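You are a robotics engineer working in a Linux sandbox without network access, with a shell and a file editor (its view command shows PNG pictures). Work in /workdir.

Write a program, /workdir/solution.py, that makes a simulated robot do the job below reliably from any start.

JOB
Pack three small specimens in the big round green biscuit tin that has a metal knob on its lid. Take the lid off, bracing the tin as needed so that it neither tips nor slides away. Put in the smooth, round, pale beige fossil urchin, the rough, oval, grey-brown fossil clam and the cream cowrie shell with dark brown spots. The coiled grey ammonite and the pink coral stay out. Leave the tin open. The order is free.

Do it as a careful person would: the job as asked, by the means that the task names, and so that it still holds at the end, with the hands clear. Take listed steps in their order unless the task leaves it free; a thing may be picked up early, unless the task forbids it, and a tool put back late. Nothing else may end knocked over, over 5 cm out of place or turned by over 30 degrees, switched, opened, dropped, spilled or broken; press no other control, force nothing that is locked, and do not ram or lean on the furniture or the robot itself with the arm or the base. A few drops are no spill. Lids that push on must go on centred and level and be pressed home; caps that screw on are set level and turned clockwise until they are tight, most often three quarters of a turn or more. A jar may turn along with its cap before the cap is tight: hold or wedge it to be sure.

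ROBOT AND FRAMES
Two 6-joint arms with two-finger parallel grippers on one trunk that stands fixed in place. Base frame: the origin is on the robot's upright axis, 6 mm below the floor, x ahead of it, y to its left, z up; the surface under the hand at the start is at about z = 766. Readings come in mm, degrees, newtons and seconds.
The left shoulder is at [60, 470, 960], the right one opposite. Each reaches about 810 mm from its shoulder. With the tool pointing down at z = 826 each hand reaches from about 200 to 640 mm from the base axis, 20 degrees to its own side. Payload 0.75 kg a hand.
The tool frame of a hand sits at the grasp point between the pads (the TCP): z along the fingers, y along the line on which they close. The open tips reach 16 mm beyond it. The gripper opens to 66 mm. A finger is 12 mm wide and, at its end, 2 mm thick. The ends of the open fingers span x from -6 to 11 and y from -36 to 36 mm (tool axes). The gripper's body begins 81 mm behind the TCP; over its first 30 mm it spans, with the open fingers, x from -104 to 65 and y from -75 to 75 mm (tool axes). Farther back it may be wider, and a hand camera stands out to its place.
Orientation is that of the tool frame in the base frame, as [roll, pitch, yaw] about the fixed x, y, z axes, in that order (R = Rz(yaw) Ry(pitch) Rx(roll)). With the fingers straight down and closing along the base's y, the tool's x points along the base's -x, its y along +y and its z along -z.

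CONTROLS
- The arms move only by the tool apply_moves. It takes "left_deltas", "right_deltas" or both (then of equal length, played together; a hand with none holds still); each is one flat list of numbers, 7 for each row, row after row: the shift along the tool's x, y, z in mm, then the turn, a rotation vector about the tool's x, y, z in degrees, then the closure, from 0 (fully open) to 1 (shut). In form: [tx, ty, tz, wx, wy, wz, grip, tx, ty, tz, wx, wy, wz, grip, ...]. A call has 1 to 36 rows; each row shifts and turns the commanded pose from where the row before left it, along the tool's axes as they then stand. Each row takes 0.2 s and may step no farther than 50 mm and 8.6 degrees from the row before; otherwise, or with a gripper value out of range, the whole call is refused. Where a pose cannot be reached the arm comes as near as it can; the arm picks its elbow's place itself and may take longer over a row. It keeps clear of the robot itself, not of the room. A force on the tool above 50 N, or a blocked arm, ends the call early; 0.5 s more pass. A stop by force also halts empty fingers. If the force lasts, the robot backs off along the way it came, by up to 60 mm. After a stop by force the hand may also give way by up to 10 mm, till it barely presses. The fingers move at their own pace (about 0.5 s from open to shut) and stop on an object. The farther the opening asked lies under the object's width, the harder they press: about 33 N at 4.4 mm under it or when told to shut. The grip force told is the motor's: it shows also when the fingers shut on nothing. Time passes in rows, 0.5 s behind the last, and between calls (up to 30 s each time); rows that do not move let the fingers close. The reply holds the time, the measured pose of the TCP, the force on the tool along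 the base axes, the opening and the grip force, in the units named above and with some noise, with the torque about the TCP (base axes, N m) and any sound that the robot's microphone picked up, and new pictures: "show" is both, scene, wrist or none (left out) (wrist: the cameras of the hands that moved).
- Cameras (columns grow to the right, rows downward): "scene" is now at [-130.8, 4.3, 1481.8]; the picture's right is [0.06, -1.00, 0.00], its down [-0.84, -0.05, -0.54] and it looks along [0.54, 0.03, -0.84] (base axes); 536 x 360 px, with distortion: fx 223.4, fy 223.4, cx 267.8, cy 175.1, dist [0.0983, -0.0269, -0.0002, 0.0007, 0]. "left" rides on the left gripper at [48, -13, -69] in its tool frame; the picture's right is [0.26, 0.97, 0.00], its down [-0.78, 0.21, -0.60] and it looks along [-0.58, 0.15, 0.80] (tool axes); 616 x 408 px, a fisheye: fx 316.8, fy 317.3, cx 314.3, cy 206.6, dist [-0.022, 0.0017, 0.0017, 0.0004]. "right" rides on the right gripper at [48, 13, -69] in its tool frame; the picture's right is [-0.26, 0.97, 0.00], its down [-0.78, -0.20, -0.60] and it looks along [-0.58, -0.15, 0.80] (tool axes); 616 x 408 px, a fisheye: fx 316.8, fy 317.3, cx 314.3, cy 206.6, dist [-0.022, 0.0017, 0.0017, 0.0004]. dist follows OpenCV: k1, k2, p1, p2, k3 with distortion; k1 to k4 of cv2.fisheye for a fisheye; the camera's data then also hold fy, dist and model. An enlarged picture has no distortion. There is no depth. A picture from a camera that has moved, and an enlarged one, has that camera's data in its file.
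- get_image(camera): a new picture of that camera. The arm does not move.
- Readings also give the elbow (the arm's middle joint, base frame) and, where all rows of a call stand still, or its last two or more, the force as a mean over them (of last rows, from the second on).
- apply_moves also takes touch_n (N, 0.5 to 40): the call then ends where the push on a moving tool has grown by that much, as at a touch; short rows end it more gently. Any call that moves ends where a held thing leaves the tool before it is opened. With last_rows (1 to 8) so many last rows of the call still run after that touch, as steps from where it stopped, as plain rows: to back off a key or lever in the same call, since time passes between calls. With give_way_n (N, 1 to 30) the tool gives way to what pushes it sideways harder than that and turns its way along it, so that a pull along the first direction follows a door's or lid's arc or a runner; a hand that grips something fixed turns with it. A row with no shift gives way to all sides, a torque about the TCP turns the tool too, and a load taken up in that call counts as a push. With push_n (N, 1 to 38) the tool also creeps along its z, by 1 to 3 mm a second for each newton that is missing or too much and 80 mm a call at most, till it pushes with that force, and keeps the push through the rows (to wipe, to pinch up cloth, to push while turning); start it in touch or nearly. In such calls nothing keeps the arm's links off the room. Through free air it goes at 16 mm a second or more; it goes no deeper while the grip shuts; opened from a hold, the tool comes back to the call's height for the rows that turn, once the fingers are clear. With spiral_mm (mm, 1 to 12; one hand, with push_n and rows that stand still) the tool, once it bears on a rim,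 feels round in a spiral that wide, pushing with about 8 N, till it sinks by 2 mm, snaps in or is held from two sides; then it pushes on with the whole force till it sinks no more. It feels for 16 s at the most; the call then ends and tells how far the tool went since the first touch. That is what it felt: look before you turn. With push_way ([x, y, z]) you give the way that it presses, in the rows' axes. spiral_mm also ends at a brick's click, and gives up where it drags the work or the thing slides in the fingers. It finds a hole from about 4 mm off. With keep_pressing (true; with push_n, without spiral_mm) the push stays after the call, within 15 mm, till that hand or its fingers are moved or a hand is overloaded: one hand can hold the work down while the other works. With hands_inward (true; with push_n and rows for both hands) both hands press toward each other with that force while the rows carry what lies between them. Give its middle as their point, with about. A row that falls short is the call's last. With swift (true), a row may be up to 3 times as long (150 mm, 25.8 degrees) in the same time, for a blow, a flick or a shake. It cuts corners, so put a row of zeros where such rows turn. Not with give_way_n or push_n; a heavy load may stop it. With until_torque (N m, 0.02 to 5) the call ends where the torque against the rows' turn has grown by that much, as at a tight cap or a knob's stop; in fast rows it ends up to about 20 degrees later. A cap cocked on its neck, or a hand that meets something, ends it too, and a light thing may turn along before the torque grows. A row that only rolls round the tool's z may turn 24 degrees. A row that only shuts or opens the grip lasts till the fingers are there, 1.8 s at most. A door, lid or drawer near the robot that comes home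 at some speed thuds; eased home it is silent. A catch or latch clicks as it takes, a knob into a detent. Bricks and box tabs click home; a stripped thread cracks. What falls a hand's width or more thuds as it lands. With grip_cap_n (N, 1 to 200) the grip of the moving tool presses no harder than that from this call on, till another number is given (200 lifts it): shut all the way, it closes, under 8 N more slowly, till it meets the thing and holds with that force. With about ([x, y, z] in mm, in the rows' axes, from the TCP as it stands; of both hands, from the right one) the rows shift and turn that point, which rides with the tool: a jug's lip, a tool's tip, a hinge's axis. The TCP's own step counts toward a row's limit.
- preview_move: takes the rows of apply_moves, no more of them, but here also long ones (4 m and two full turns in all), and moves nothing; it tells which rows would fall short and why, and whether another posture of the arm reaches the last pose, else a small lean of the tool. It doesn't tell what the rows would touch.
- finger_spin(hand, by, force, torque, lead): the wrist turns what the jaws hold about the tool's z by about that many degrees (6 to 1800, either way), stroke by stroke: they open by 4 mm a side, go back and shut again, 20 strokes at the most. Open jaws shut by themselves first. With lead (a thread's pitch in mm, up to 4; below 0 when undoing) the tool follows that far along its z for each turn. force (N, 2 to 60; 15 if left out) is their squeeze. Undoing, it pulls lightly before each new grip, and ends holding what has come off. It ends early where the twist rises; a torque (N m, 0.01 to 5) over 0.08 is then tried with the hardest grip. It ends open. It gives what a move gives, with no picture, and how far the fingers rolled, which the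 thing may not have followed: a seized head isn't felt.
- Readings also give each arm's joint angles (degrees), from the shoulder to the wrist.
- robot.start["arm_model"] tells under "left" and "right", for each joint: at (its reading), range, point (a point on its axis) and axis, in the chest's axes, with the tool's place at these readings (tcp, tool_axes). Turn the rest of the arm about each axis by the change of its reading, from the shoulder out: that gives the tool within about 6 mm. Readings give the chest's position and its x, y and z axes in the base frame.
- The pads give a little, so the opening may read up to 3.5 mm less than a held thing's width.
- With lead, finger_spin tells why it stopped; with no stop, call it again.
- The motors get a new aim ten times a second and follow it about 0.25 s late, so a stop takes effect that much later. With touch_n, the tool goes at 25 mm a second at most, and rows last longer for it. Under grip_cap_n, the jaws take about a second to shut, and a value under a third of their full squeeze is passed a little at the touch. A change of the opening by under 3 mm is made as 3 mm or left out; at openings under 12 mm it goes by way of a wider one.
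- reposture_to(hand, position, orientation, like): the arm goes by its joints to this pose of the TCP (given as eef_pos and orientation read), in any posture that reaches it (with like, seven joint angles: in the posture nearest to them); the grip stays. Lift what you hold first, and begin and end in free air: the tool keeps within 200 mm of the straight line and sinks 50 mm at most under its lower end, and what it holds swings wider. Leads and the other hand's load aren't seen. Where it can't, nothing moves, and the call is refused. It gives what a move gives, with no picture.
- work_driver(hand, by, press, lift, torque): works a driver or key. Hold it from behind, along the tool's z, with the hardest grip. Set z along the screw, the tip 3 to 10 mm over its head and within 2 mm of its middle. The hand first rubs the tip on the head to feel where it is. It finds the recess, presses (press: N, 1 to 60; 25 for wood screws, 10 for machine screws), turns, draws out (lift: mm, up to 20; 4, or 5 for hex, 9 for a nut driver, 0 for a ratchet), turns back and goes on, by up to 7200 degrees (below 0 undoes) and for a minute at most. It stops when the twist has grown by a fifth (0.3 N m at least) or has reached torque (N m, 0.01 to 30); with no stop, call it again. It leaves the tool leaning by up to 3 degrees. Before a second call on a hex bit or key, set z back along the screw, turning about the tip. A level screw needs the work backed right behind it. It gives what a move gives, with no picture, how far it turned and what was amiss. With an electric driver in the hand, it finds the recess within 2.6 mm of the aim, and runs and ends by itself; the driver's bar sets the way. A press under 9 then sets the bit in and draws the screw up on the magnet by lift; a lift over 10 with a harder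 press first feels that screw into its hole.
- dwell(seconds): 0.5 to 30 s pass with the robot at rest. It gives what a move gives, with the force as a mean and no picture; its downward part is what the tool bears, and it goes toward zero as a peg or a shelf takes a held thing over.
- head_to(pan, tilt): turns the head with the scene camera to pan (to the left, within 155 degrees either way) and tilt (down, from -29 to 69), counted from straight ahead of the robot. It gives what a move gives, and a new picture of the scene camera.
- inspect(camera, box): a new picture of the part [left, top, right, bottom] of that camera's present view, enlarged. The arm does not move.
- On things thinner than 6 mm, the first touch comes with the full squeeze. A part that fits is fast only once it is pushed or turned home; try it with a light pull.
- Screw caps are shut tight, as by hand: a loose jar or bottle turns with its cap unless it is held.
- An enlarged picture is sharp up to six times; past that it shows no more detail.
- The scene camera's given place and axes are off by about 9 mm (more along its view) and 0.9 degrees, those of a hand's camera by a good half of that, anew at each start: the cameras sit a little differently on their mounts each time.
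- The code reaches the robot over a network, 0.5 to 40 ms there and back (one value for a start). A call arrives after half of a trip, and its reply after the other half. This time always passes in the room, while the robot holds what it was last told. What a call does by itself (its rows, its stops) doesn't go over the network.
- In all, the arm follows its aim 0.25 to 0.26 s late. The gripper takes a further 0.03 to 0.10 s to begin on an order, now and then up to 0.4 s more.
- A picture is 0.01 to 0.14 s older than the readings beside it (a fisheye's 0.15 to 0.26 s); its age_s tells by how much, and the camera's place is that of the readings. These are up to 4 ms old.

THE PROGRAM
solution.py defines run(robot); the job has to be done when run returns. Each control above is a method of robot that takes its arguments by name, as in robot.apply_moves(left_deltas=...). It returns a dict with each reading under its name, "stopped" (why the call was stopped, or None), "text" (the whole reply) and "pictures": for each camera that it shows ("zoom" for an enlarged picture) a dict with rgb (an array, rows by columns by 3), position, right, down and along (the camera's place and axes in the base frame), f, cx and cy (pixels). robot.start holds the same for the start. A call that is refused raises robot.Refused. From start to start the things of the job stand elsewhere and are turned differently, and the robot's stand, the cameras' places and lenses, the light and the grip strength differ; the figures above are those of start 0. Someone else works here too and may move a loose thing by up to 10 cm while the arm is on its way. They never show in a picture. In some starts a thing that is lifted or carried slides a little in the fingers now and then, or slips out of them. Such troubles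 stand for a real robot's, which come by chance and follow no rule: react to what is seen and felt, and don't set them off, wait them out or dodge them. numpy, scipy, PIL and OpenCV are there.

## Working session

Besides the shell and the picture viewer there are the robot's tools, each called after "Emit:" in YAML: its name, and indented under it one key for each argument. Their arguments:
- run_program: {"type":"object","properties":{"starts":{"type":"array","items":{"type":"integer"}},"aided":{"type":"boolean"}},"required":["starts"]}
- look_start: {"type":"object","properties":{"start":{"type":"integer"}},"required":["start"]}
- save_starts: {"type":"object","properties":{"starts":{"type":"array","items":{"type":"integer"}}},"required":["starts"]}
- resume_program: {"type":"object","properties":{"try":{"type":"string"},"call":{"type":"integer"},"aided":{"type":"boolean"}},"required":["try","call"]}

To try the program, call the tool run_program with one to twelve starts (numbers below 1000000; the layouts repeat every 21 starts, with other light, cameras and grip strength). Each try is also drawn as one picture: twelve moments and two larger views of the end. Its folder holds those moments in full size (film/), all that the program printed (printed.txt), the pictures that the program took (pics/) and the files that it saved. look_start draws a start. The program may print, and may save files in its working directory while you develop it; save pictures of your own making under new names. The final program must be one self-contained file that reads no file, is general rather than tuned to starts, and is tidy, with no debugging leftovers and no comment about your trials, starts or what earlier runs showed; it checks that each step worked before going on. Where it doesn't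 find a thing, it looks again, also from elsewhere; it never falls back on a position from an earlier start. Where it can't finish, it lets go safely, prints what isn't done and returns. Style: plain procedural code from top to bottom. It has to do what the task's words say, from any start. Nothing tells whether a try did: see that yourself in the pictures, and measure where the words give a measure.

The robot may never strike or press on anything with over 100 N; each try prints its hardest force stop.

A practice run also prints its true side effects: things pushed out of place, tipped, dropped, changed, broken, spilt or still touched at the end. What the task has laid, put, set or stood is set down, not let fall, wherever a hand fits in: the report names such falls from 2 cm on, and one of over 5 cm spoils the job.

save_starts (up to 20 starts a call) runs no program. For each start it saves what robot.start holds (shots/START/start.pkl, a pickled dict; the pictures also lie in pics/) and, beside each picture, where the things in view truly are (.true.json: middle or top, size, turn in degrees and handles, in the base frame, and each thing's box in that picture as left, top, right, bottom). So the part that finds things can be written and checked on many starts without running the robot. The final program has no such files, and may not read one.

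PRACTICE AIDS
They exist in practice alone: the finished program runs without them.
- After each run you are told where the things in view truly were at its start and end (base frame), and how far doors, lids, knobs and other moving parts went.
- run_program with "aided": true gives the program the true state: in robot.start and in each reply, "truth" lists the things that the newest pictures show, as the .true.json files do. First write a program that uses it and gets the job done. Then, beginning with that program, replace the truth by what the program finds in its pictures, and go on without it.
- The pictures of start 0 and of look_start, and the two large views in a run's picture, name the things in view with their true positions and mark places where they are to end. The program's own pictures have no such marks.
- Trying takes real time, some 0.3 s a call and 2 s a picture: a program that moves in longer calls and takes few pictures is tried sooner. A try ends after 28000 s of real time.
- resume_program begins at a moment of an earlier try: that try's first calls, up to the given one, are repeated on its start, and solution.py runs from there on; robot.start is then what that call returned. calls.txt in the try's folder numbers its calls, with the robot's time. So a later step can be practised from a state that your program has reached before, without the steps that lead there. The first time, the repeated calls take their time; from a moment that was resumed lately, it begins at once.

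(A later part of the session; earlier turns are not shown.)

```bash
cd /workdir/dev; cat c5_find.py
```

```text
# ---------------------------------------------------------------- finding things

def top_view(job, cam, middle, height, reach, grain):
    """A picture as seen from straight above, on a level this high over the desk: grid, colours, what shows."""
    half = int(reach / grain)
    grid = middle[:2] + np.mgrid[-half:half + 1, -half:half + 1][::-1].transpose(1, 2, 0) * grain
    points = np.dstack([grid, np.full(grid.shape[:2], desk_height(job) + height)])
    return (grid, *resampled(cam, project(job, cam, points)))


def peaks(scores, least, spacing, count):
    """Rows and columns of the highest scores that lie some way apart."""
    scores, found = scores.astype(np.float32), []
    while len(found) < count and scores.max() > least:
        found.append(np.unravel_index(scores.argmax(), scores.shape))
        cv2.circle(scores, (int(found[-1][1]), int(found[-1][0])), int(spacing), 0, -1)
    return found


def turn_head(job, pan, tilt):
    job["now"] = job["robot"].head_to(pan=float(pan), tilt=float(tilt))
    job["scene"] = camera_of(job, "scene", job["now"]["pictures"]["scene"])


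def spot_tin(job):
    """Try the green patches in the scene picture for one that has the outline of the shut tin."""
    grid, rgb, clear = top_view(job, job["scene"], np.array([300.0, 0.0]), 45, 1300, 8)
    red, green, blue = np.moveaxis(rgb + 8.0, 2, 0)
    greenness = np.clip(np.log(green / np.maximum(red, blue)), 0, 0.4) * clear
    near = np.minimum(*(apart(grid, shoulder) for shoulder in SHOULDER.values())) < 820
    for cell in peaks(cv2.blur(greenness, (23, 23)) * near, 0.03, 15, 4):
        before = job["x"].copy(), job["cov"].copy()
        believe(job, "tin", [*grid[cell], 98, 85], [60, 60, 3, 3])
        if measure(job, zoom(job, np.r_[grid[cell], desk_height(job) + 45], 240), "shut tin", 100, least=0.68):
            return True
        job["x"], job["cov"] = before
    return False


def find_tin(job):
    """Find the shut tin, turning the head if need be, and leave the head facing it."""
    for pan in (job["now"]["head pan, tilt"][0], 0, 50, -50):
        turn_head(job, pan, 48)
        if spot_tin(job):
            tin = np.r_[known(job, "tin")[:2], desk_height(job) + 45]
            turn_head(job, bearing(tin - job["scene"]["place"]) + 5, 50)
            if measure(job, zoom(job, tin, 140), "shut tin", 30):
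                return True
    return False


def pebble_guesses(job, cam):
    """Places round the tin, and in it, where a picture shows an oval outline of about a specimen's size."""
    grain, tin = 1.8, known(job, "tin")
    grid, rgb, clear = top_view(job, cam, tin, 14, 480, grain)
    edges, ways = edge_maps(rgb, 1), circle(32)
    ovals = [(r, r, 0) for r in (22, 25, 28)] + [(a, b, h) for a, b in ((30, 20), (29, 24)) for h in range(0, 180, 20)]
    scores = []
    for a, b, heading in ovals:
        axes = turn(z=heading)[:2, :2]
        scores.append(outline_scores(edges, clear, ways * [a, b] @ axes.T / grain, ways * [b, a] @ axes.T))
    guesses = []
    for cell in peaks(np.max(scores, axis=0) * (apart(grid, tin) < 450), 0.5, 30 / grain, 16):
        a, b, heading = ovals[np.argmax([score[cell] for score in scores])]
        guess = np.r_[grid[cell], (a - b) / 2 * turn(z=2 * heading)[:2, 0], (a + b) / 2 - 1, 14]
        red, green, blue = np.median(rgb[apart(grid, guess) < 14], axis=0) + 8
        if red > 0.93 * green and red > 0.9 * blue and red > 45:
            guesses.append(guess)
    return guesses


def looks_of(view):
    """Share of dark spots, roughness, and the tones against the surroundings, of what a traced outline holds."""
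    inside = np.zeros_like(view["clear"])
    cv2.fillPoly(inside, [np.round(view["edge"]).astype(np.int32)], 1)
    depth = view["grain"] * (cv2.distanceTransform(inside, cv2.DIST_L2, 3) - cv2.distanceTransform(1 - inside, cv2.DIST_L2, 3))
    core, round_it = (depth > 4) & (view["clear"] > 0), (depth < -4) & (depth > -14) & (view["clear"] > 0)
    picture = tones(view["rgb"], max(0.7 / view["grain"], 0.5))
    shading = (cv2.GaussianBlur(picture[..., 0] * core, (0, 0), 3 / view["grain"])
               / (cv2.GaussianBlur(core.astype(np.float32), (0, 0), 3 / view["grain"]) + 1e-6))
    detail = (picture[..., 0] - shading)[core]
    return np.mean(detail < -0.15), detail.std(), np.median(picture[core], axis=0), np.median(picture[round_it], axis=0)


def unlikeness(job, view):
    """For each specimen, how little the stranger traced in this view resembles it."""
    size = 2 * specimen_body(job, "stranger")[1][:2]
    spots, roughness, tone, ground = looks_of(view)
    costs = {}
    for name, typical in (("urchin", 0.025), ("clam", 0.045), ("cowrie", 0.2)):
        ratio = np.log(size / SPECIMENS[name][:2])
        costs[name] = ((ratio.mean() / 0.06) ** 2 + (np.ptp(ratio) / 0.06) ** 2 + (np.log(roughness / typical) / 0.4) ** 2
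                       + (max(0.85 - view["score"], 0) / 0.06) ** 2)
    note_looks(job, view, size, spots, roughness, tone, ground, costs)
    return costs


def identify(job, cam, names):
    """Look through a picture for the named specimens, and note those that are found."""
    matches = []
    for guess in pebble_guesses(job, cam):
        close = zoom(job, np.r_[guess[:2], desk_height(job) + 14], 90) if cam["by"] == "scene" else cam
        before = job["x"].copy(), job["cov"].copy()
        for search in (10, 3):
            believe(job, "stranger", guess, [30, 30, 5, 5, 5, 1.5])
            view = measure(job, close, "stranger", search)
            guess = known(job, "stranger")
        if view and view["shows"].mean() > 0.7:
            matches += [(cost, name, guess, close) for name, cost in unlikeness(job, view).items() if cost < 16]
        job["x"], job["cov"] = before
    taken = {}
    for _, name, guess, close in sorted(matches, key=lambda match: match[0]):
        if name not in taken and all(apart(guess, other) > 25 for other in taken.values()):
            taken[name] = guess
            if name in names:
                length, width, height = SPECIMENS[name]
                believe(job, name, np.r_[guess[:5], guess[4] * 2 * height / (length + width)], [30, 30, 4, 4, 3, 0.8])
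                if measure(job, close, name, 6):
                    job["found"].add(name)


def survey(job, reach):
    """A scene picture of the desk round the tin, with both hands out of the way."""
    for hand in SHOULDER:
        park(job, hand)
    return zoom(job, np.r_[known(job, "tin")[:2], desk_height(job)], reach)


def lookouts(job, swings):
    """Pictures from high over the desk, by the hand nearest to the tin, swung this far aside and drawn this far back."""
    hand, tin = job["packer"], known(job, "tin")
    for swing, back in swings:
        out = np.clip(apart(tin, SHOULDER[hand]) - back, 230, 560)
        place = SHOULDER[hand] + turn(z=bearing(tin[:2] - SHOULDER[hand][:2]) + swing) @ [out, 0, 0]
        travel(job, hand, within_reach(job, hand, at_height(np.r_[place, -8, 0, 0], desk_height(job) + 250)))
        cam = snap(job, hand)
        measure_tin(job, cam)
        yield cam


def find_specimens(job, names):
    """Search for these specimens, first with the scene camera, then with a hand's camera from several places."""
    job["found"] -= set(names)
    identify(job, survey(job, 340), names)
    cams = lookouts(job, [(0, 110), (25, 280), (0, 300), (-22, 220), (22, 80), (-18, 60), (50, 180), (0, 0)])
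    while set(names) - job["found"] and (cam := next(cams, None)):
        identify(job, cam, set(names) - job["found"])


def measure_tin(job, cam):
    return measure(job, cam, "tin" if job["open"] else "shut tin", 40)


def is_packed(job, name):
    return name in job["found"] and apart(known(job, name), known(job, "tin")) < known(job, "tin")[2]


def bare_desk(job, cams):
    """A grid round the tin and, for each cell, how far it is to the nearest thing or edge of the desk."""
    grain, margin, tin = 3.0, 18.0, known(job, "tin")
    plain = False
    for cam in cams:
        grid, rgb, clear = top_view(job, cam, tin, 0, 780, grain)
        picture = tones(rgb, 1.5)
        slope = np.sqrt(np.sum(cv2.Sobel(picture, -1, 1, 0) ** 2 + cv2.Sobel(picture, -1, 0, 1) ** 2, axis=2)) / 8
        wood = (clear > 0) & (slope < 0.05) & (picture[..., 1] < -0.1) & (picture[..., 2] < -0.05)
        plain = plain | (cv2.distanceTransform(wood.astype(np.uint8), cv2.DIST_L2, 5) * grain > margin)
    _, labels = cv2.connectedComponents(plain.astype(np.uint8))
    desk = np.isin(labels, labels[plain & (apart(grid, tin) < 220)])
    room = desk * (cv2.distanceTransform(np.pad(desk, 1).astype(np.uint8), cv2.DIST_L2, 5)[1:-1, 1:-1] * grain + margin)
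    room = np.minimum(room, apart(grid, tin) - tin[2])
    for name in job["found"]:
        room = np.minimum(room, apart(grid, known(job, name)) - 50)
    note_room(job, cams, grid, plain, room)
    return grid, np.minimum(room, platform_clearance(np.dstack([grid, np.zeros(room.shape)])))
```

```bash
cd /workdir/dev; cat c6_plan.py
```

```text
# ---------------------------------------------------------------- planning

PLATFORM_CORNER = np.array([190.0, 630.0, 835.0])
PAD_MIDDLE = 3.0


def hand_points(hand, width):
    """Points on the fingers, the rail, the camera under it and the bracket over it, in the tool frame."""
    rail = [(side * (31 - abs(y) / 7.5), y, z) for y in range(-75, 76, 15) for side in (-1, 0, 1) for z in (-81, -105)]
    camera = 12 * BALL[::13] + [54, -14 * np.sign(SHOULDER[hand][1]), -77]
    bracket = [(x, y, z) for x, z in ((-45, -115), (-72, -110), (-104, -93), (-125, -115)) for y in (-25, 0, 25)]
    return np.vstack([*fingers(width), rail, camera, bracket])


def beyond(*gaps):
    """Signed distance to a body that ends where each of these gaps is zero."""
    return np.linalg.norm(np.maximum(gaps, 0), axis=0) + np.minimum(np.max(gaps, axis=0), 0)


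def platform_clearance(points):
    return beyond(*np.moveaxis(np.where([False, True, False], abs(points), points) - PLATFORM_CORNER, -1, 0))


def tin_clearance(job, points, inside):
    """Distance to the tin's wall, for a hand that works inside or outside; grazing the rim from above is harmless."""
    tin = known(job, "tin")
    sideways, above = apart(points, tin) - tin[2], points[..., 2] - desk_height(job) - tin[3]
    return beyond(-sideways - 2, above + 6) if inside else beyond(sideways, above)


def specimen_clearance(job, points, but):
    """Distance to the nearest specimen but one."""
    gaps = [np.full(points.shape[:-1], 99.0)]
    for name in job["found"] - {but}:
        middle, half, heading = specimen_body(job, name)
        local = (points - middle) @ turn(z=heading)
        gaps.append(np.linalg.norm(local, axis=-1) * (1 - 1 / np.linalg.norm(local / half, axis=-1)))
    return np.min(gaps, axis=0)


def grasp_aim(job, hand, name, axes):
    """The aim that has a specimen's widest part between the pads, with the fingertips just over the desk."""
    middle, half, _ = specimen_body(job, name)
    aim = aim_with(hand, axes, middle, [PAD_MIDDLE, 0, 16 - min(half[2] - 4, 10)])
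    lowest = aim[2] + np.min(np.vstack(fingers(FULL_OPENING)) @ axes[2])
    return raised(aim, max(desk_height(job) + 3 - lowest, 0))


def width_across(job, name, axes):
    """A specimen's width between the pads, and how far off their middle it would touch them."""
    _, half, heading = specimen_body(job, name)
    across, along = (half * (turn(z=-heading) @ axes[:, i]) for i in (1, 0))
    return 2 * np.linalg.norm(across), abs(along @ unit(across))


def plan_grasp(job, hand, name, like=None):
    """The cheapest way for a hand to take a specimen: cost, tool axes and opening; None if there is none."""
    middle, _, heading = specimen_body(job, name)
    lid = lid_pose(job)[0]
    options = []
    for yaw in heading + np.arange(0, 360, 10):
        width = min(width_across(job, name, turn(z=yaw) @ TOOL_DOWN)[0] + 22, FULL_OPENING)
        body = hand_points(hand, width)
        for pitch in (0, 7, -7, 14, -14, 21, -21, 28, -28, 35, -35, 42, -42):
            for roll in (0, 5, -5, 10, -10, 16, -16):
                axes = turn(z=yaw) @ turn(y=pitch) @ turn(x=roll) @ TOOL_DOWN
                aim = grasp_aim(job, hand, name, axes)
                if abs(aim[5]) > 150 or apart(aim[:3] - HAND * axes[:, 2], SHOULDER[hand]) > 620:
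                    continue
                points = aim[:3] + (body - np.array([0, 40, 80])[:, None, None] * UP) @ axes.T
                gap = min(tin_clearance(job, points, is_packed(job, name)).min(), platform_clearance(points).min() - 3,
                          specimen_clearance(job, points, name).min() + 4,
                          beyond(apart(points, lid) - 101, points[..., 2] - lid[2]).min() + 4)
                across, askew = width_across(job, name, axes)
                cost = ((pitch / 20) ** 2 + (roll / 6) ** 2 + (aim[5] / 120) ** 2 + (askew / 2) ** 2
                        + (max(across - 46, 0) / 5) ** 2 + (max(14 - gap, 0) / 3) ** 2)
                if like is not None:
                    cost += min(10 * np.linalg.norm(axes - like), 4)
                if gap > 0 and across < FULL_OPENING - 4:
                    options.append((cost, axes, width, aim))
    for cost, axes, width, aim in sorted(options, key=lambda option: option[0]):
        if reachable(job, hand, aim) and reachable(job, hand, backed(hand, aim, 130)):
            return cost, axes, width
    return None


def plan_packing(job, hand, name, avoid):
    """The aim that stands the held specimen on the tin's floor, clear of the wall and leaving room for the rest."""
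    tin, (load,) = known(job, "tin"), job["arms"][hand]["load"]
    outward = turn(z=bearing(tin[:2] - SHOULDER[hand][:2]))
    cells = np.mgrid[-54:55:9, -54:55:9, 0:1].reshape(3, -1).T
    spots = cells[np.linalg.norm(cells, axis=1) < 60] @ outward.T + [*tin[:2], desk_height(job) + 1]
    body = np.vstack([hand_points(hand, min(opening(job, hand) + 10, FULL_OPENING)), load[::5]])
    options = []
    for tilt in range(-4, 50, 3):
        for lean in (0, 8, -8, 16, -16):
            for spin in (0, 30, -30, 60, -60, 90, -90, 150, -150):
                axes = outward @ turn(y=-tilt) @ turn(x=lean) @ turn(z=spin) @ TOOL_DOWN
                turned = body @ axes.T
                places = spots - np.r_[(axes @ load.mean(axis=0))[:2], turned[:, 2].min()]
                near = np.flatnonzero(apart(places - HAND * axes[:, 2], SHOULDER[hand]) < 620)
                points = places[near, None] + turned
                gaps = np.minimum(tin_clearance(job, points, True), specimen_clearance(job, points, name) + 8).min(axis=1)
                hang = np.min(load @ axes[2]) - turned[:, 2].min()
                merits = np.minimum(gaps, 16) - 0.5 * hang - abs(tilt) / 20 - abs(lean) / 10 - abs(spin) / 90
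                options += [(merit, i, places[i], axes) for merit, i in zip(merits, near) if merit > -12]
    quality, aims = np.full(len(spots), -99.0), {}
    for merit, i, place, axes in sorted(options, key=lambda option: -option[0]):
        if i not in aims and reachable(job, hand, aim := aim_of(hand, place, axes), 0.7):
            if reachable(job, hand, raised(aim, 100), 0.3):
                quality[i], aims[i] = merit - 8 * sum(apart(place, other) < 15 for other in avoid), aim
    spacing = apart(spots[:, None], spots) - 50
    pairs = np.minimum(spacing, np.minimum.outer(quality, quality))
    to_come = sum(not is_packed(job, other) for other in SPECIMENS if other != name)
    worth = [quality, pairs.max(axis=1), np.minimum(np.minimum(pairs[:, None], pairs[..., None]), pairs).max(axis=(1, 2))]
    farther = (spots - spots.mean(axis=0)) @ outward[:, 0]
    best = int(np.argmax(worth[to_come] + 0.15 * quality + 0.01 * to_come * farther))
    say("packing", name, "q", quality[best], "worth", worth[to_come][best], (spots[best] - spots.mean(0)) @ outward)
    return aims.get(best)


def knob_aim(job, hand, tilt):
    knob = knob_place(job)
    return aim_with(hand, lid_pose(job)[1] @ aim_axes(hand, np.r_[knob, tilt, 0, 0]), knob, [PAD_MIDDLE, 0, 8])


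def tilt_for(distance):
    """About how far the tool has to tilt outward to work this far from its shoulder."""
    return np.degrees(np.arcsin(np.clip((distance - 572) / (HAND + 8), 0, 1)))


def plan_lid(job, cams):
    """The hand, its tilt and the bare place on the desk for the lid; None if these pictures show no such place."""
    grid, room = bare_desk(job, cams)
    radius, plans = known(job, "tin")[2] + LID_OVERHANG, []
    for hand, shoulder in SHOULDER.items():
        distance = apart(grid, shoulder)
        tilt = np.maximum(tilt_for(distance + 10), tilt_for(apart(knob_place(job), shoulder)))
        wrist_bend = 90 - tilt - np.degrees(np.arccos(np.clip((distance - HAND * np.sin(np.radians(tilt))) / 606, 0, 1)))
        cost = (np.maximum(radius + 45 - room, 0) + 0.4 * tilt + 0.03 * apart(grid, knob_place(job))
                + 0.5 * np.maximum(15 - abs(wrist_bend), 0))
        cost[(room < radius + 8) | (tilt > 48) | (distance < 330)] = np.inf
        cell = np.unravel_index(cost.argmin(), cost.shape)
        if np.isfinite(cost[cell]):
            plans.append((cost[cell], hand, tilt[cell], grid[cell]))
            say("lid plan", plans[-1], room[cell], wrist_bend[cell])
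    return min(plans, key=lambda plan: plan[0])[1:] if plans else None


def plan_handover(job):
    """A bare place on the desk that both hands reach well; None if there is none."""
    grid, room = bare_desk(job, [survey(job, 480)])
    distance = np.maximum(*(apart(grid, shoulder) for shoulder in SHOULDER.values()))
    cost = (np.maximum(85 - room, 0) + 0.3 * np.maximum(distance - 560, 0)
            + 0.5 * np.maximum(190 - apart(grid, known(job, "tin")), 0))
    cost[(room < 45) | (distance > 670)] = np.inf
    cell = np.unravel_index(cost.argmin(), cost.shape)
    return grid[cell] if np.isfinite(cost[cell]) else None
```

```bash
cd /workdir/dev; cat c7_job.py dbg.py
```

```text
# ---------------------------------------------------------------- handling

def holds(job, hand):
    return job["arms"][hand]["closure"] == 1 and opening(job, hand) > 7


def approach(job, hand, name, aim_now, distances):
    """Close in on a thing along the tool's axis, correcting the aim by a picture at each of these distances."""
    if not travel(job, hand, backed(hand, aim_now(), distances[0])):
        return False
    level = 0
    for _ in range(len(distances) + 5):
        cam = snap(job, hand)
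        if name == "knob":
            measure(job, cam, "lid" if job["open"] else "shut tin", 40)
        else:
            measure_tin(job, cam)
        seen = measure(job, cam, name, 8 if name == "knob" else 15 + distances[level] / 5)
        if not seen and (name != "knob" or distances[level] < 60) and distances[level] > 0:
            return False
        place, axes = hand_pose(job, hand)
        miss = (backed(hand, aim_now(), distances[level])[:3] - place) @ axes
        say("miss", level, miss)
        if distances[level] == 0 and np.all(abs(miss) < [2.5, 3, 3]):
            return True
        if np.linalg.norm(miss[:2]) < 3 + distances[level] / 8:
            level = min(level + 1, len(distances) - 1)
        elif distances[level] == 0 and np.linalg.norm(miss[:2]) > 7:
            level -= 1
            move(job, hand, backed(hand, hand_aim(job, hand), distances[level]))
        if not settle(job, hand, backed(hand, aim_now(), distances[level]), 2 + distances[level] / 10):
            return False
    return False


def lower_until_it_stands(job, hand, aim):
    """Lower the load by small steps until the hand stays behind; how far over the aim that is, None if it never does."""
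    if not move(job, hand, raised(aim, 30), pace=15, free=False):
        return None
    for height in (14, 8, 3, -2, -6, -10, -14, -18):
        lag = hand_pose(job, hand)[0][2] - aim[2]
        if not move(job, hand, raised(aim, height), pace=8, free=False):
            return None
        over = hand_pose(job, hand)[0][2] - aim[2]
        if over - height > 3.5 and lag - over < 1.5:
            return over
    return None


def let_go(job, hand):
    """Open the fingers a little, with no push left on what they held, and rise clear of it."""
    relax(job, hand)
    set_opening(job, hand, opening(job, hand) + 12)
    job["arms"][hand]["load"] = []
    here = hand_aim(job, hand)
    move(job, hand, raised(here, 75), within_reach(job, hand, at_height(here, desk_height(job) + TRAVEL_HEIGHT)), pace=15)
    set_opening(job, hand, FULL_OPENING)


def back_off(job, hand):
    """Draw an empty hand back the way it came."""
    job["arms"][hand]["load"] = []
    if job["arms"][hand]["closure"] == 1:
        set_opening(job, hand, opening(job, hand) + 12)
    here = hand_aim(job, hand)
    move(job, hand, within_reach(job, hand, at_height(here, max(here[2], desk_height(job) + TRAVEL_HEIGHT))), pace=20)
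    set_opening(job, hand, FULL_OPENING)


def take_lid_off(job):
    """Lift the lid by its knob and lay it on a bare part of the desk."""
    cams = [survey(job, 480)]
    more = lookouts(job, [(25, 250), (50, 200), (70, 200), (40, 100), (-20, 250)])
    while not (plan := plan_lid(job, cams)):
        cams.append(next(more, None))
        if cams[-1] is None:
            return False
    hand, tilt, spot = plan
    first = backed(hand, knob_aim(job, hand, tilt), 150)
    first[:2] -= 170 * unit(first[:2] - SHOULDER[hand][:2])
    travel(job, hand, within_reach(job, hand, np.r_[first[:3], 0, 0, 0]))
    cam = snap(job, hand)
    measure_tin(job, cam)
    for name in job["found"]:
        measure(job, cam, name, 30)
    if not approach(job, hand, "knob", lambda: knob_aim(job, hand, tilt), (130, 65, 25, 0)):
        back_off(job, hand)
        return False
    set_opening(job, hand, 0)
    grip, seat = hand_aim(job, hand), known(job, "tin")
    hang = grip[2] - lid_pose(job)[0][2] + LID_SKIRT
    if not (holds(job, hand) and move(job, hand, raised(grip, 45), pace=6, free=False) and holds(job, hand)):
        back_off(job, hand)
        return False
    job["open"] = True
    down = np.r_[spot, desk_height(job) + hang, grip[3:]]
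    carried = settle(job, hand, raised(grip, 50), 8) and move(job, hand, at_height(down, grip[2] + 50), raised(down, 60), pace=22)
    if not carried or lower_until_it_stands(job, hand, down) is None:
        back_off(job, hand)
        return False
    believe(job, "lid", [*(spot - seat[:2]), LID_SKIRT - 1 - seat[3], 0, 0], [10, 10, 1, 0.3, 0.3])
    let_go(job, hand)
    park(job, hand)
    measure(job, zoom(job, np.r_[seat[:2], desk_height(job) + 45], 140), "tin", 40)
    return bool(measure(job, zoom(job, lid_pose(job)[0], 140), "lid", 40)) or True


def pick_up(job, hand, name, plan):
    """Grasp a specimen and lift it to the travelling height."""
    _, axes, width = plan
    travel(job, hand, backed(hand, grasp_aim(job, hand, name, axes), 130))
    cam = snap(job, hand)
    measure_tin(job, cam)
    if not measure(job, cam, name, 45) or not (plan := plan_grasp(job, hand, name, axes)):
        return False
    _, axes, width = plan
    say("grasp plan", plan[0], width)
    set_opening(job, hand, width)
    if not approach(job, hand, name, lambda: grasp_aim(job, hand, name, axes), (130, 75, 35, 0)):
        return False
    held = set_opening(job, hand, 0)
    say("expected", width_across(job, name, axes))
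    if abs(held - width_across(job, name, axes)[0]) > 9:
        return False
    place, axes = hand_pose(job, hand)
    load = (shape_points(job, name) - place) @ axes
    job["arms"][hand]["load"] = [load - [0, load[:, 1].mean(), 0]]
    job["found"].discard(name)
    here = hand_aim(job, hand)
    top = at_height(backed(hand, here, 70), desk_height(job) + TRAVEL_HEIGHT)
    return move(job, hand, backed(hand, here, 70), within_reach(job, hand, top), pace=15) and holds(job, hand)


def set_down(job, hand, name, aim):
    """Lower the held specimen on to the aim, let go once it stands, and see where it lies; False if it didn't stand."""
    settle(job, hand, within_reach(job, hand, raised(aim, 95)), 3)
    over = lower_until_it_stands(job, hand, aim)
    say("over", over)
    if over is None or over > 13 or not holds(job, hand):
        return False
    place, axes = hand_pose(job, hand)
    load = place + job["arms"][hand]["load"][0] @ axes.T
    spread = np.cov(load[:, :2].T)
    old = known(job, name)
    stretch = np.hypot(*old[2:4]) * unit(np.array([spread[0, 0] - spread[1, 1], 2 * spread[0, 1]]))
    believe(job, name, np.r_[load[:, :2].mean(axis=0), stretch, old[4:]], [8, 8, 1.5, 1.5, 0.5, 0.5])
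    let_go(job, hand)
    middle = specimen_body(job, name)[0]
    for spin in (0, 60):
        look = np.r_[middle, max(tilt_for(apart(middle, SHOULDER[hand])) - 12, 0), 0, spin]
        travel(job, hand, within_reach(job, hand, backed(hand, look, 135)))
        cam = snap(job, hand)
        measure(job, cam, "rim", 20)
        if measure(job, cam, name, 25):
            job["found"].add(name)
            break
    return True


def put_in_tin(job, hand, name):
    """Carry the held specimen over the tin and stand it on the tin's floor, trying elsewhere if it meets something."""
    tried = []
    while len(tried) < 3 and holds(job, hand):
        tin = known(job, "tin")
        look = np.r_[tin[:2] - 110 * unit(tin[:2] - SHOULDER[hand][:2]), desk_height(job) + TRAVEL_HEIGHT + 10, 0, 0, 0]
        if not travel(job, hand, within_reach(job, hand, look), pace=25):
            return False
        measure(job, snap(job, hand), "rim", 40)
        aim = plan_packing(job, hand, name, tried)
        if aim is None:
            return False
        if not travel(job, hand, within_reach(job, hand, at_height(aim, desk_height(job) + TRAVEL_HEIGHT)), pace=25):
            return False
        tin = known(job, "tin")
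        measure(job, snap(job, hand), "rim", 20)
        aim[:2] += known(job, "tin")[:2] - tin[:2]
        if set_down(job, hand, name, aim):
            return True
        tried.append(aim)
    return False


def put_on_desk(job, hand, name, spot):
    (load,) = job["arms"][hand]["load"]
    axes = aim_axes(hand, np.r_[spot, 0, tilt_for(apart(spot, SHOULDER[hand])), 0, 0])
    aim = at_height(aim_with(hand, axes, np.r_[spot, 0], load.mean(axis=0)), desk_height(job) - np.min(load @ axes[2]))
    over = within_reach(job, hand, at_height(aim, desk_height(job) + TRAVEL_HEIGHT))
    return travel(job, hand, over, pace=25) and set_down(job, hand, name, aim)


def pack_next(job, names):
    """Pack the easiest of these specimens; one that only the other hand can take is first brought nearer."""
    packer = job["packer"]
    choices = []
    for name in names:
        for hand in SHOULDER:
            if apart(known(job, name), SHOULDER[hand]) < 760 and (plan := plan_grasp(job, hand, name)):
                direct = hand == packer or apart(known(job, "tin"), SHOULDER[hand]) < 650
                choices.append((plan[0] + 8 * (not direct) + 3 * job["tries"][name], name, hand, plan, direct))
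    if not choices:
        return False
    say("choices", [(round(c[0], 1), c[1], c[2]) for c in choices])
    _, name, hand, plan, direct = min(choices, key=lambda choice: choice[0])
    job["tries"][name] += 1
    origin = known(job, name)[:2]
    spot = None if direct else plan_handover(job)
    park(job, "left" if hand == "right" else "right")
    if pick_up(job, hand, name, plan):
        if put_in_tin(job, hand, name) if spot is None else put_on_desk(job, hand, name, spot):
            return True
        if holds(job, hand) and put_on_desk(job, hand, name, origin):
            return True
    job["found"].discard(name)
    back_off(job, hand)
    return True


# ---------------------------------------------------------------- the job

def new_job(robot):
    job = {"robot": robot, "now": robot.start, "x": np.zeros(0), "cov": np.zeros((0, 0)), "slots": {}, "arms": {},
           "found": set(), "open": False, "tries": dict.fromkeys(SPECIMENS, 0)}
    believe(job, "desk", [763.0], [8.0])
    believe(job, "scene", np.zeros(6), [6, 6, 9, 0.7, 0.7, 0.7])
    believe(job, "tin", np.zeros(4), [])
    believe(job, "lid", np.zeros(5), [0.5, 0.5, 0.5, 0.1, 0.1])
    believe(job, "knob", [0, 0, KNOB_RISE, 10], [0.7, 0.7, 1.5, 0.7])
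    for name in PEBBLES:
        believe(job, name, np.zeros(6), [])
    for hand, shoulder in SHOULDER.items():
        believe(job, hand, np.zeros(18), [4] * 3 + [1] * 3 + [0.7, 1.2, 1.2, 2, 2, 2] + [7] * 3 + [1] * 3)
        place, axes = read_pose(robot.start, hand)
        job["arms"][hand] = {"command": (place, axes), "closure": 0.0, "mount": np.zeros(3), "load": [],
                             "rest bearing": bearing(place - shoulder), "way": np.zeros(6),
                             "lag": np.c_[np.zeros(6), JOINT_PLAY],
                             "lag cov": np.array([np.diag([0.3 + 0.5 * play, 0.2 * play]) ** 2 for play in JOINT_PLAY])}
    return job


def do_job(job):
    """Work through the job; what is left undone."""
    for hand in SHOULDER:
        cams = [snap(job, hand)]
        park(job, hand)
        say("mount", calibrate_mount(job, hand, cams + [snap(job, hand)]), job["arms"][hand]["mount"])
    if not find_tin(job):
        return ["the tin was not found, so nothing is packed"]
    job["packer"] = min(SHOULDER, key=lambda hand: apart(known(job, "tin"), SHOULDER[hand]))
    find_specimens(job, SPECIMENS)
    if not take_lid_off(job):
        return ["the lid is not laid aside, so nothing is packed"]
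    for _ in range(12):
        left = [name for name in SPECIMENS if not is_packed(job, name) and job["tries"][name] < 6]
        if lost := set(left) - job["found"]:
            find_specimens(job, lost)
        if not pack_next(job, [name for name in left if name in job["found"] and not is_packed(job, name)]):
            break
    return [f"the {name} is not in the tin" for name in SPECIMENS if not is_packed(job, name)]


def run(robot):
    job = new_job(robot)
    undone = do_job(job)
    for hand in SHOULDER:
        park(job, hand)
    print("Not done: " + "; ".join(undone) + "." if undone else "Done.")

# ================= practice harness
import pickle, traceback, types, json
DBG = {"log": [], "lines": [], "views": [], "truth": {}, "job": None}
NAMES = {"urchin": "fossil urchin", "clam": "fossil clam", "cowrie": "cowrie shell", "tin": "round tin", "shut tin": "round tin", "rim": "round tin", "lid": "lid", "knob": "lid"}
np.set_printoptions(suppress=True, precision=1, linewidth=200)
def say(*a): DBG["lines"].append("%3d " % (len(DBG["log"]) - 1) + " ".join(("%.2f" % x if isinstance(x, (float, np.floating)) else str(x)) for x in a))
def report(job, view, name, result):
    DBG["job"] = job
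    if name == "stranger" or (not result and view["shows"].mean() < .2 and "tin" in name): return result
    im = view["rgb"][..., ::-1].copy(); im[view["clear"] == 0] = im[view["clear"] == 0] // 2 + np.array([60, 0, 0], np.uint8)
    k = 190 / im.shape[0]; im = cv2.resize(im, (190, 190), interpolation=cv2.INTER_AREA)
    for p, s in zip(view["edge"], view["shows"]):
        if s: cv2.circle(im, tuple(int(v) for v in (p + .5) * k), 0, (0, 0, 255) if result else (255, 255, 0), -1)
    cv2.putText(im, "%d %s %s %.2f" % (len(DBG["log"]) - 1, view["cam"]["by"][0], name, view["score"]), (2, 12), 0, .42, (255, 255, 255))
    DBG["views"].append(im)
    t = DBG["truth"].get(NAMES.get(name)); err = ""
    if t:
        if name in SPECIMENS:
            m, h, y = specimen_body(job, name); err = "err %s size %s yaw %.0f" % (m - t["centre"], 2 * h - t["size"], wrap(y - t["yaw"], 180))
        elif name in ("lid", "knob"): err = "err %s knob %s" % (knob_place(job) - t["handles"][0], known(job, "knob"))
        else: err = "err %s r,h %s" % (known(job, "tin")[:2] - t["centre"][:2], known(job, "tin")[2:])
        err += " desk %.1f" % (desk_height(job) - DBG["desk"])
    say("  see", view["cam"]["by"], name, "OK" if result else "FAIL", "sc %.2f vis %.2f sur %.1f res %.2f" % (view["score"], view["shows"].mean(), view.get("surprise", 0), np.median(abs(view.get("left", 0)))), err)
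    return result
def note_looks(job, view, size, spots, roughness, tone, ground, costs):
    say("  looks", known(job, "stranger")[:2], size, "spots %.2f rough %.3f" % (spots, roughness), np.round(tone, 2).tolist(), {k: round(float(v), 1) for k, v in costs.items()})
    DBG.setdefault("looks", []).append(dict({k: v for k, v in view.items() if k != "cam"}, by=view["cam"]["by"], state=known(job, "stranger"), call=len(DBG["log"]) - 1, tin=known(job, "tin")))
def note_room(job, cams, grid, plain, room):
    im = top_view(job, cams[-1], known(job, "tin"), 0, 780, 3.0)[1][..., ::-1].copy()
    for m, c in ((plain, (255, 255, 0)), (room > 45, (0, 255, 255)), (room > 109, (0, 0, 255))):
        cv2.drawContours(im, cv2.findContours(m.astype(np.uint8), 1, 1)[0], -1, c)
    DBG["rooms"] = DBG.get("rooms", 0) + 1; cv2.imwrite("room%d.png" % DBG["rooms"], im.transpose(1, 0, 2)[::-1, ::-1])
def take_truth(r):
    for t in r.get("truth", []):
        if "size" in t: DBG["truth"][t["name"]] = t
        if t["name"] == "round tin": DBG.setdefault("desk", t["foot_top_z"][0])
def pack_reply(r):
    r = dict(r); r["pictures"] = {k: dict(p, rgb=cv2.imencode(".png", np.ascontiguousarray(p["rgb"]), [cv2.IMWRITE_PNG_COMPRESSION, 1])[1]) for k, p in r.get("pictures", {}).items()}
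    return r
def proxy(robot):
    P = types.SimpleNamespace(start=robot.start, Refused=robot.Refused)
    DBG["log"].append(("start", {}, pack_reply(robot.start))); take_truth(robot.start)
    def mk(n):
        def f(**kw):
            r = getattr(robot, n)(**kw); DBG["log"].append((n, kw, pack_reply(r))); take_truth(r)
            odd = [l for l in r["text"].split("\n") if not l.startswith(("time", "left_", "right_", "chest", "head", "left joints", "right joints"))]
            if n == "apply_moves" and (odd or r["stopped"]): say("!!", r["stopped"], [o for o in odd if o != r["stopped"]])
            return r
        return f
    for n in ("apply_moves", "get_image", "inspect", "head_to", "dwell", "reposture_to", "preview_move"): setattr(P, n, mk(n))
    return P
def held_truth(job, hand):
    p, R = hand_pose(job, hand)
    for t in job["now"].get("truth", []):
        if t["name"] in NAMES.values() and t["name"] != "round tin":
            c = t.get("handles", [t["centre"]])[0]
            if np.linalg.norm(c - p) < 40: return "| %s %s foot %.0f tilt %s" % (t["name"][-6:], ((c - p) @ R).round(0), t["foot_top_z"][0] - DBG["desk"], t["tilt"])
    return ""
_move, _run, _open = move, run, set_opening
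def move(job, hand, *aims, **kw):
    ok = _move(job, hand, *aims, **kw); DBG["job"] = job
    say("move", hand[0], "t%.0f" % job["now"]["time"], np.array(aims[-1]).round(0), "off", hand_aim(job, hand) - aims[-1], "F", np.array(job["now"][hand + "_wrist_force"]).round(0), "g", opening(job, hand), held_truth(job, hand))
    return ok
def set_opening(job, hand, width, **kw):
    w = _open(job, hand, width, **kw); say("grip", hand[0], float(width), "->", w, job["now"][hand + "_grip_force"]); return w
def run(robot):
    try: _run(proxy(robot))
    except Exception:
        say(traceback.format_exc()); raise
    finally:
        pickle.dump(DBG["log"], open("log.pkl", "wb")); open("dbg.txt", "w").write("\n".join(DBG["lines"]) + "\n")
        pickle.dump(DBG.get("looks", []), open("looks.pkl", "wb"))
        V = DBG["views"]
        for i in range(0, len(V), 50):
            v = V[i:i + 50]; v += [np.zeros_like(V[0])] * (-len(v) % 10)
            cv2.imwrite("views%d.png" % (i // 50), np.vstack([np.hstack(v[j:j + 10]) for j in range(0, len(v), 10)]))
```

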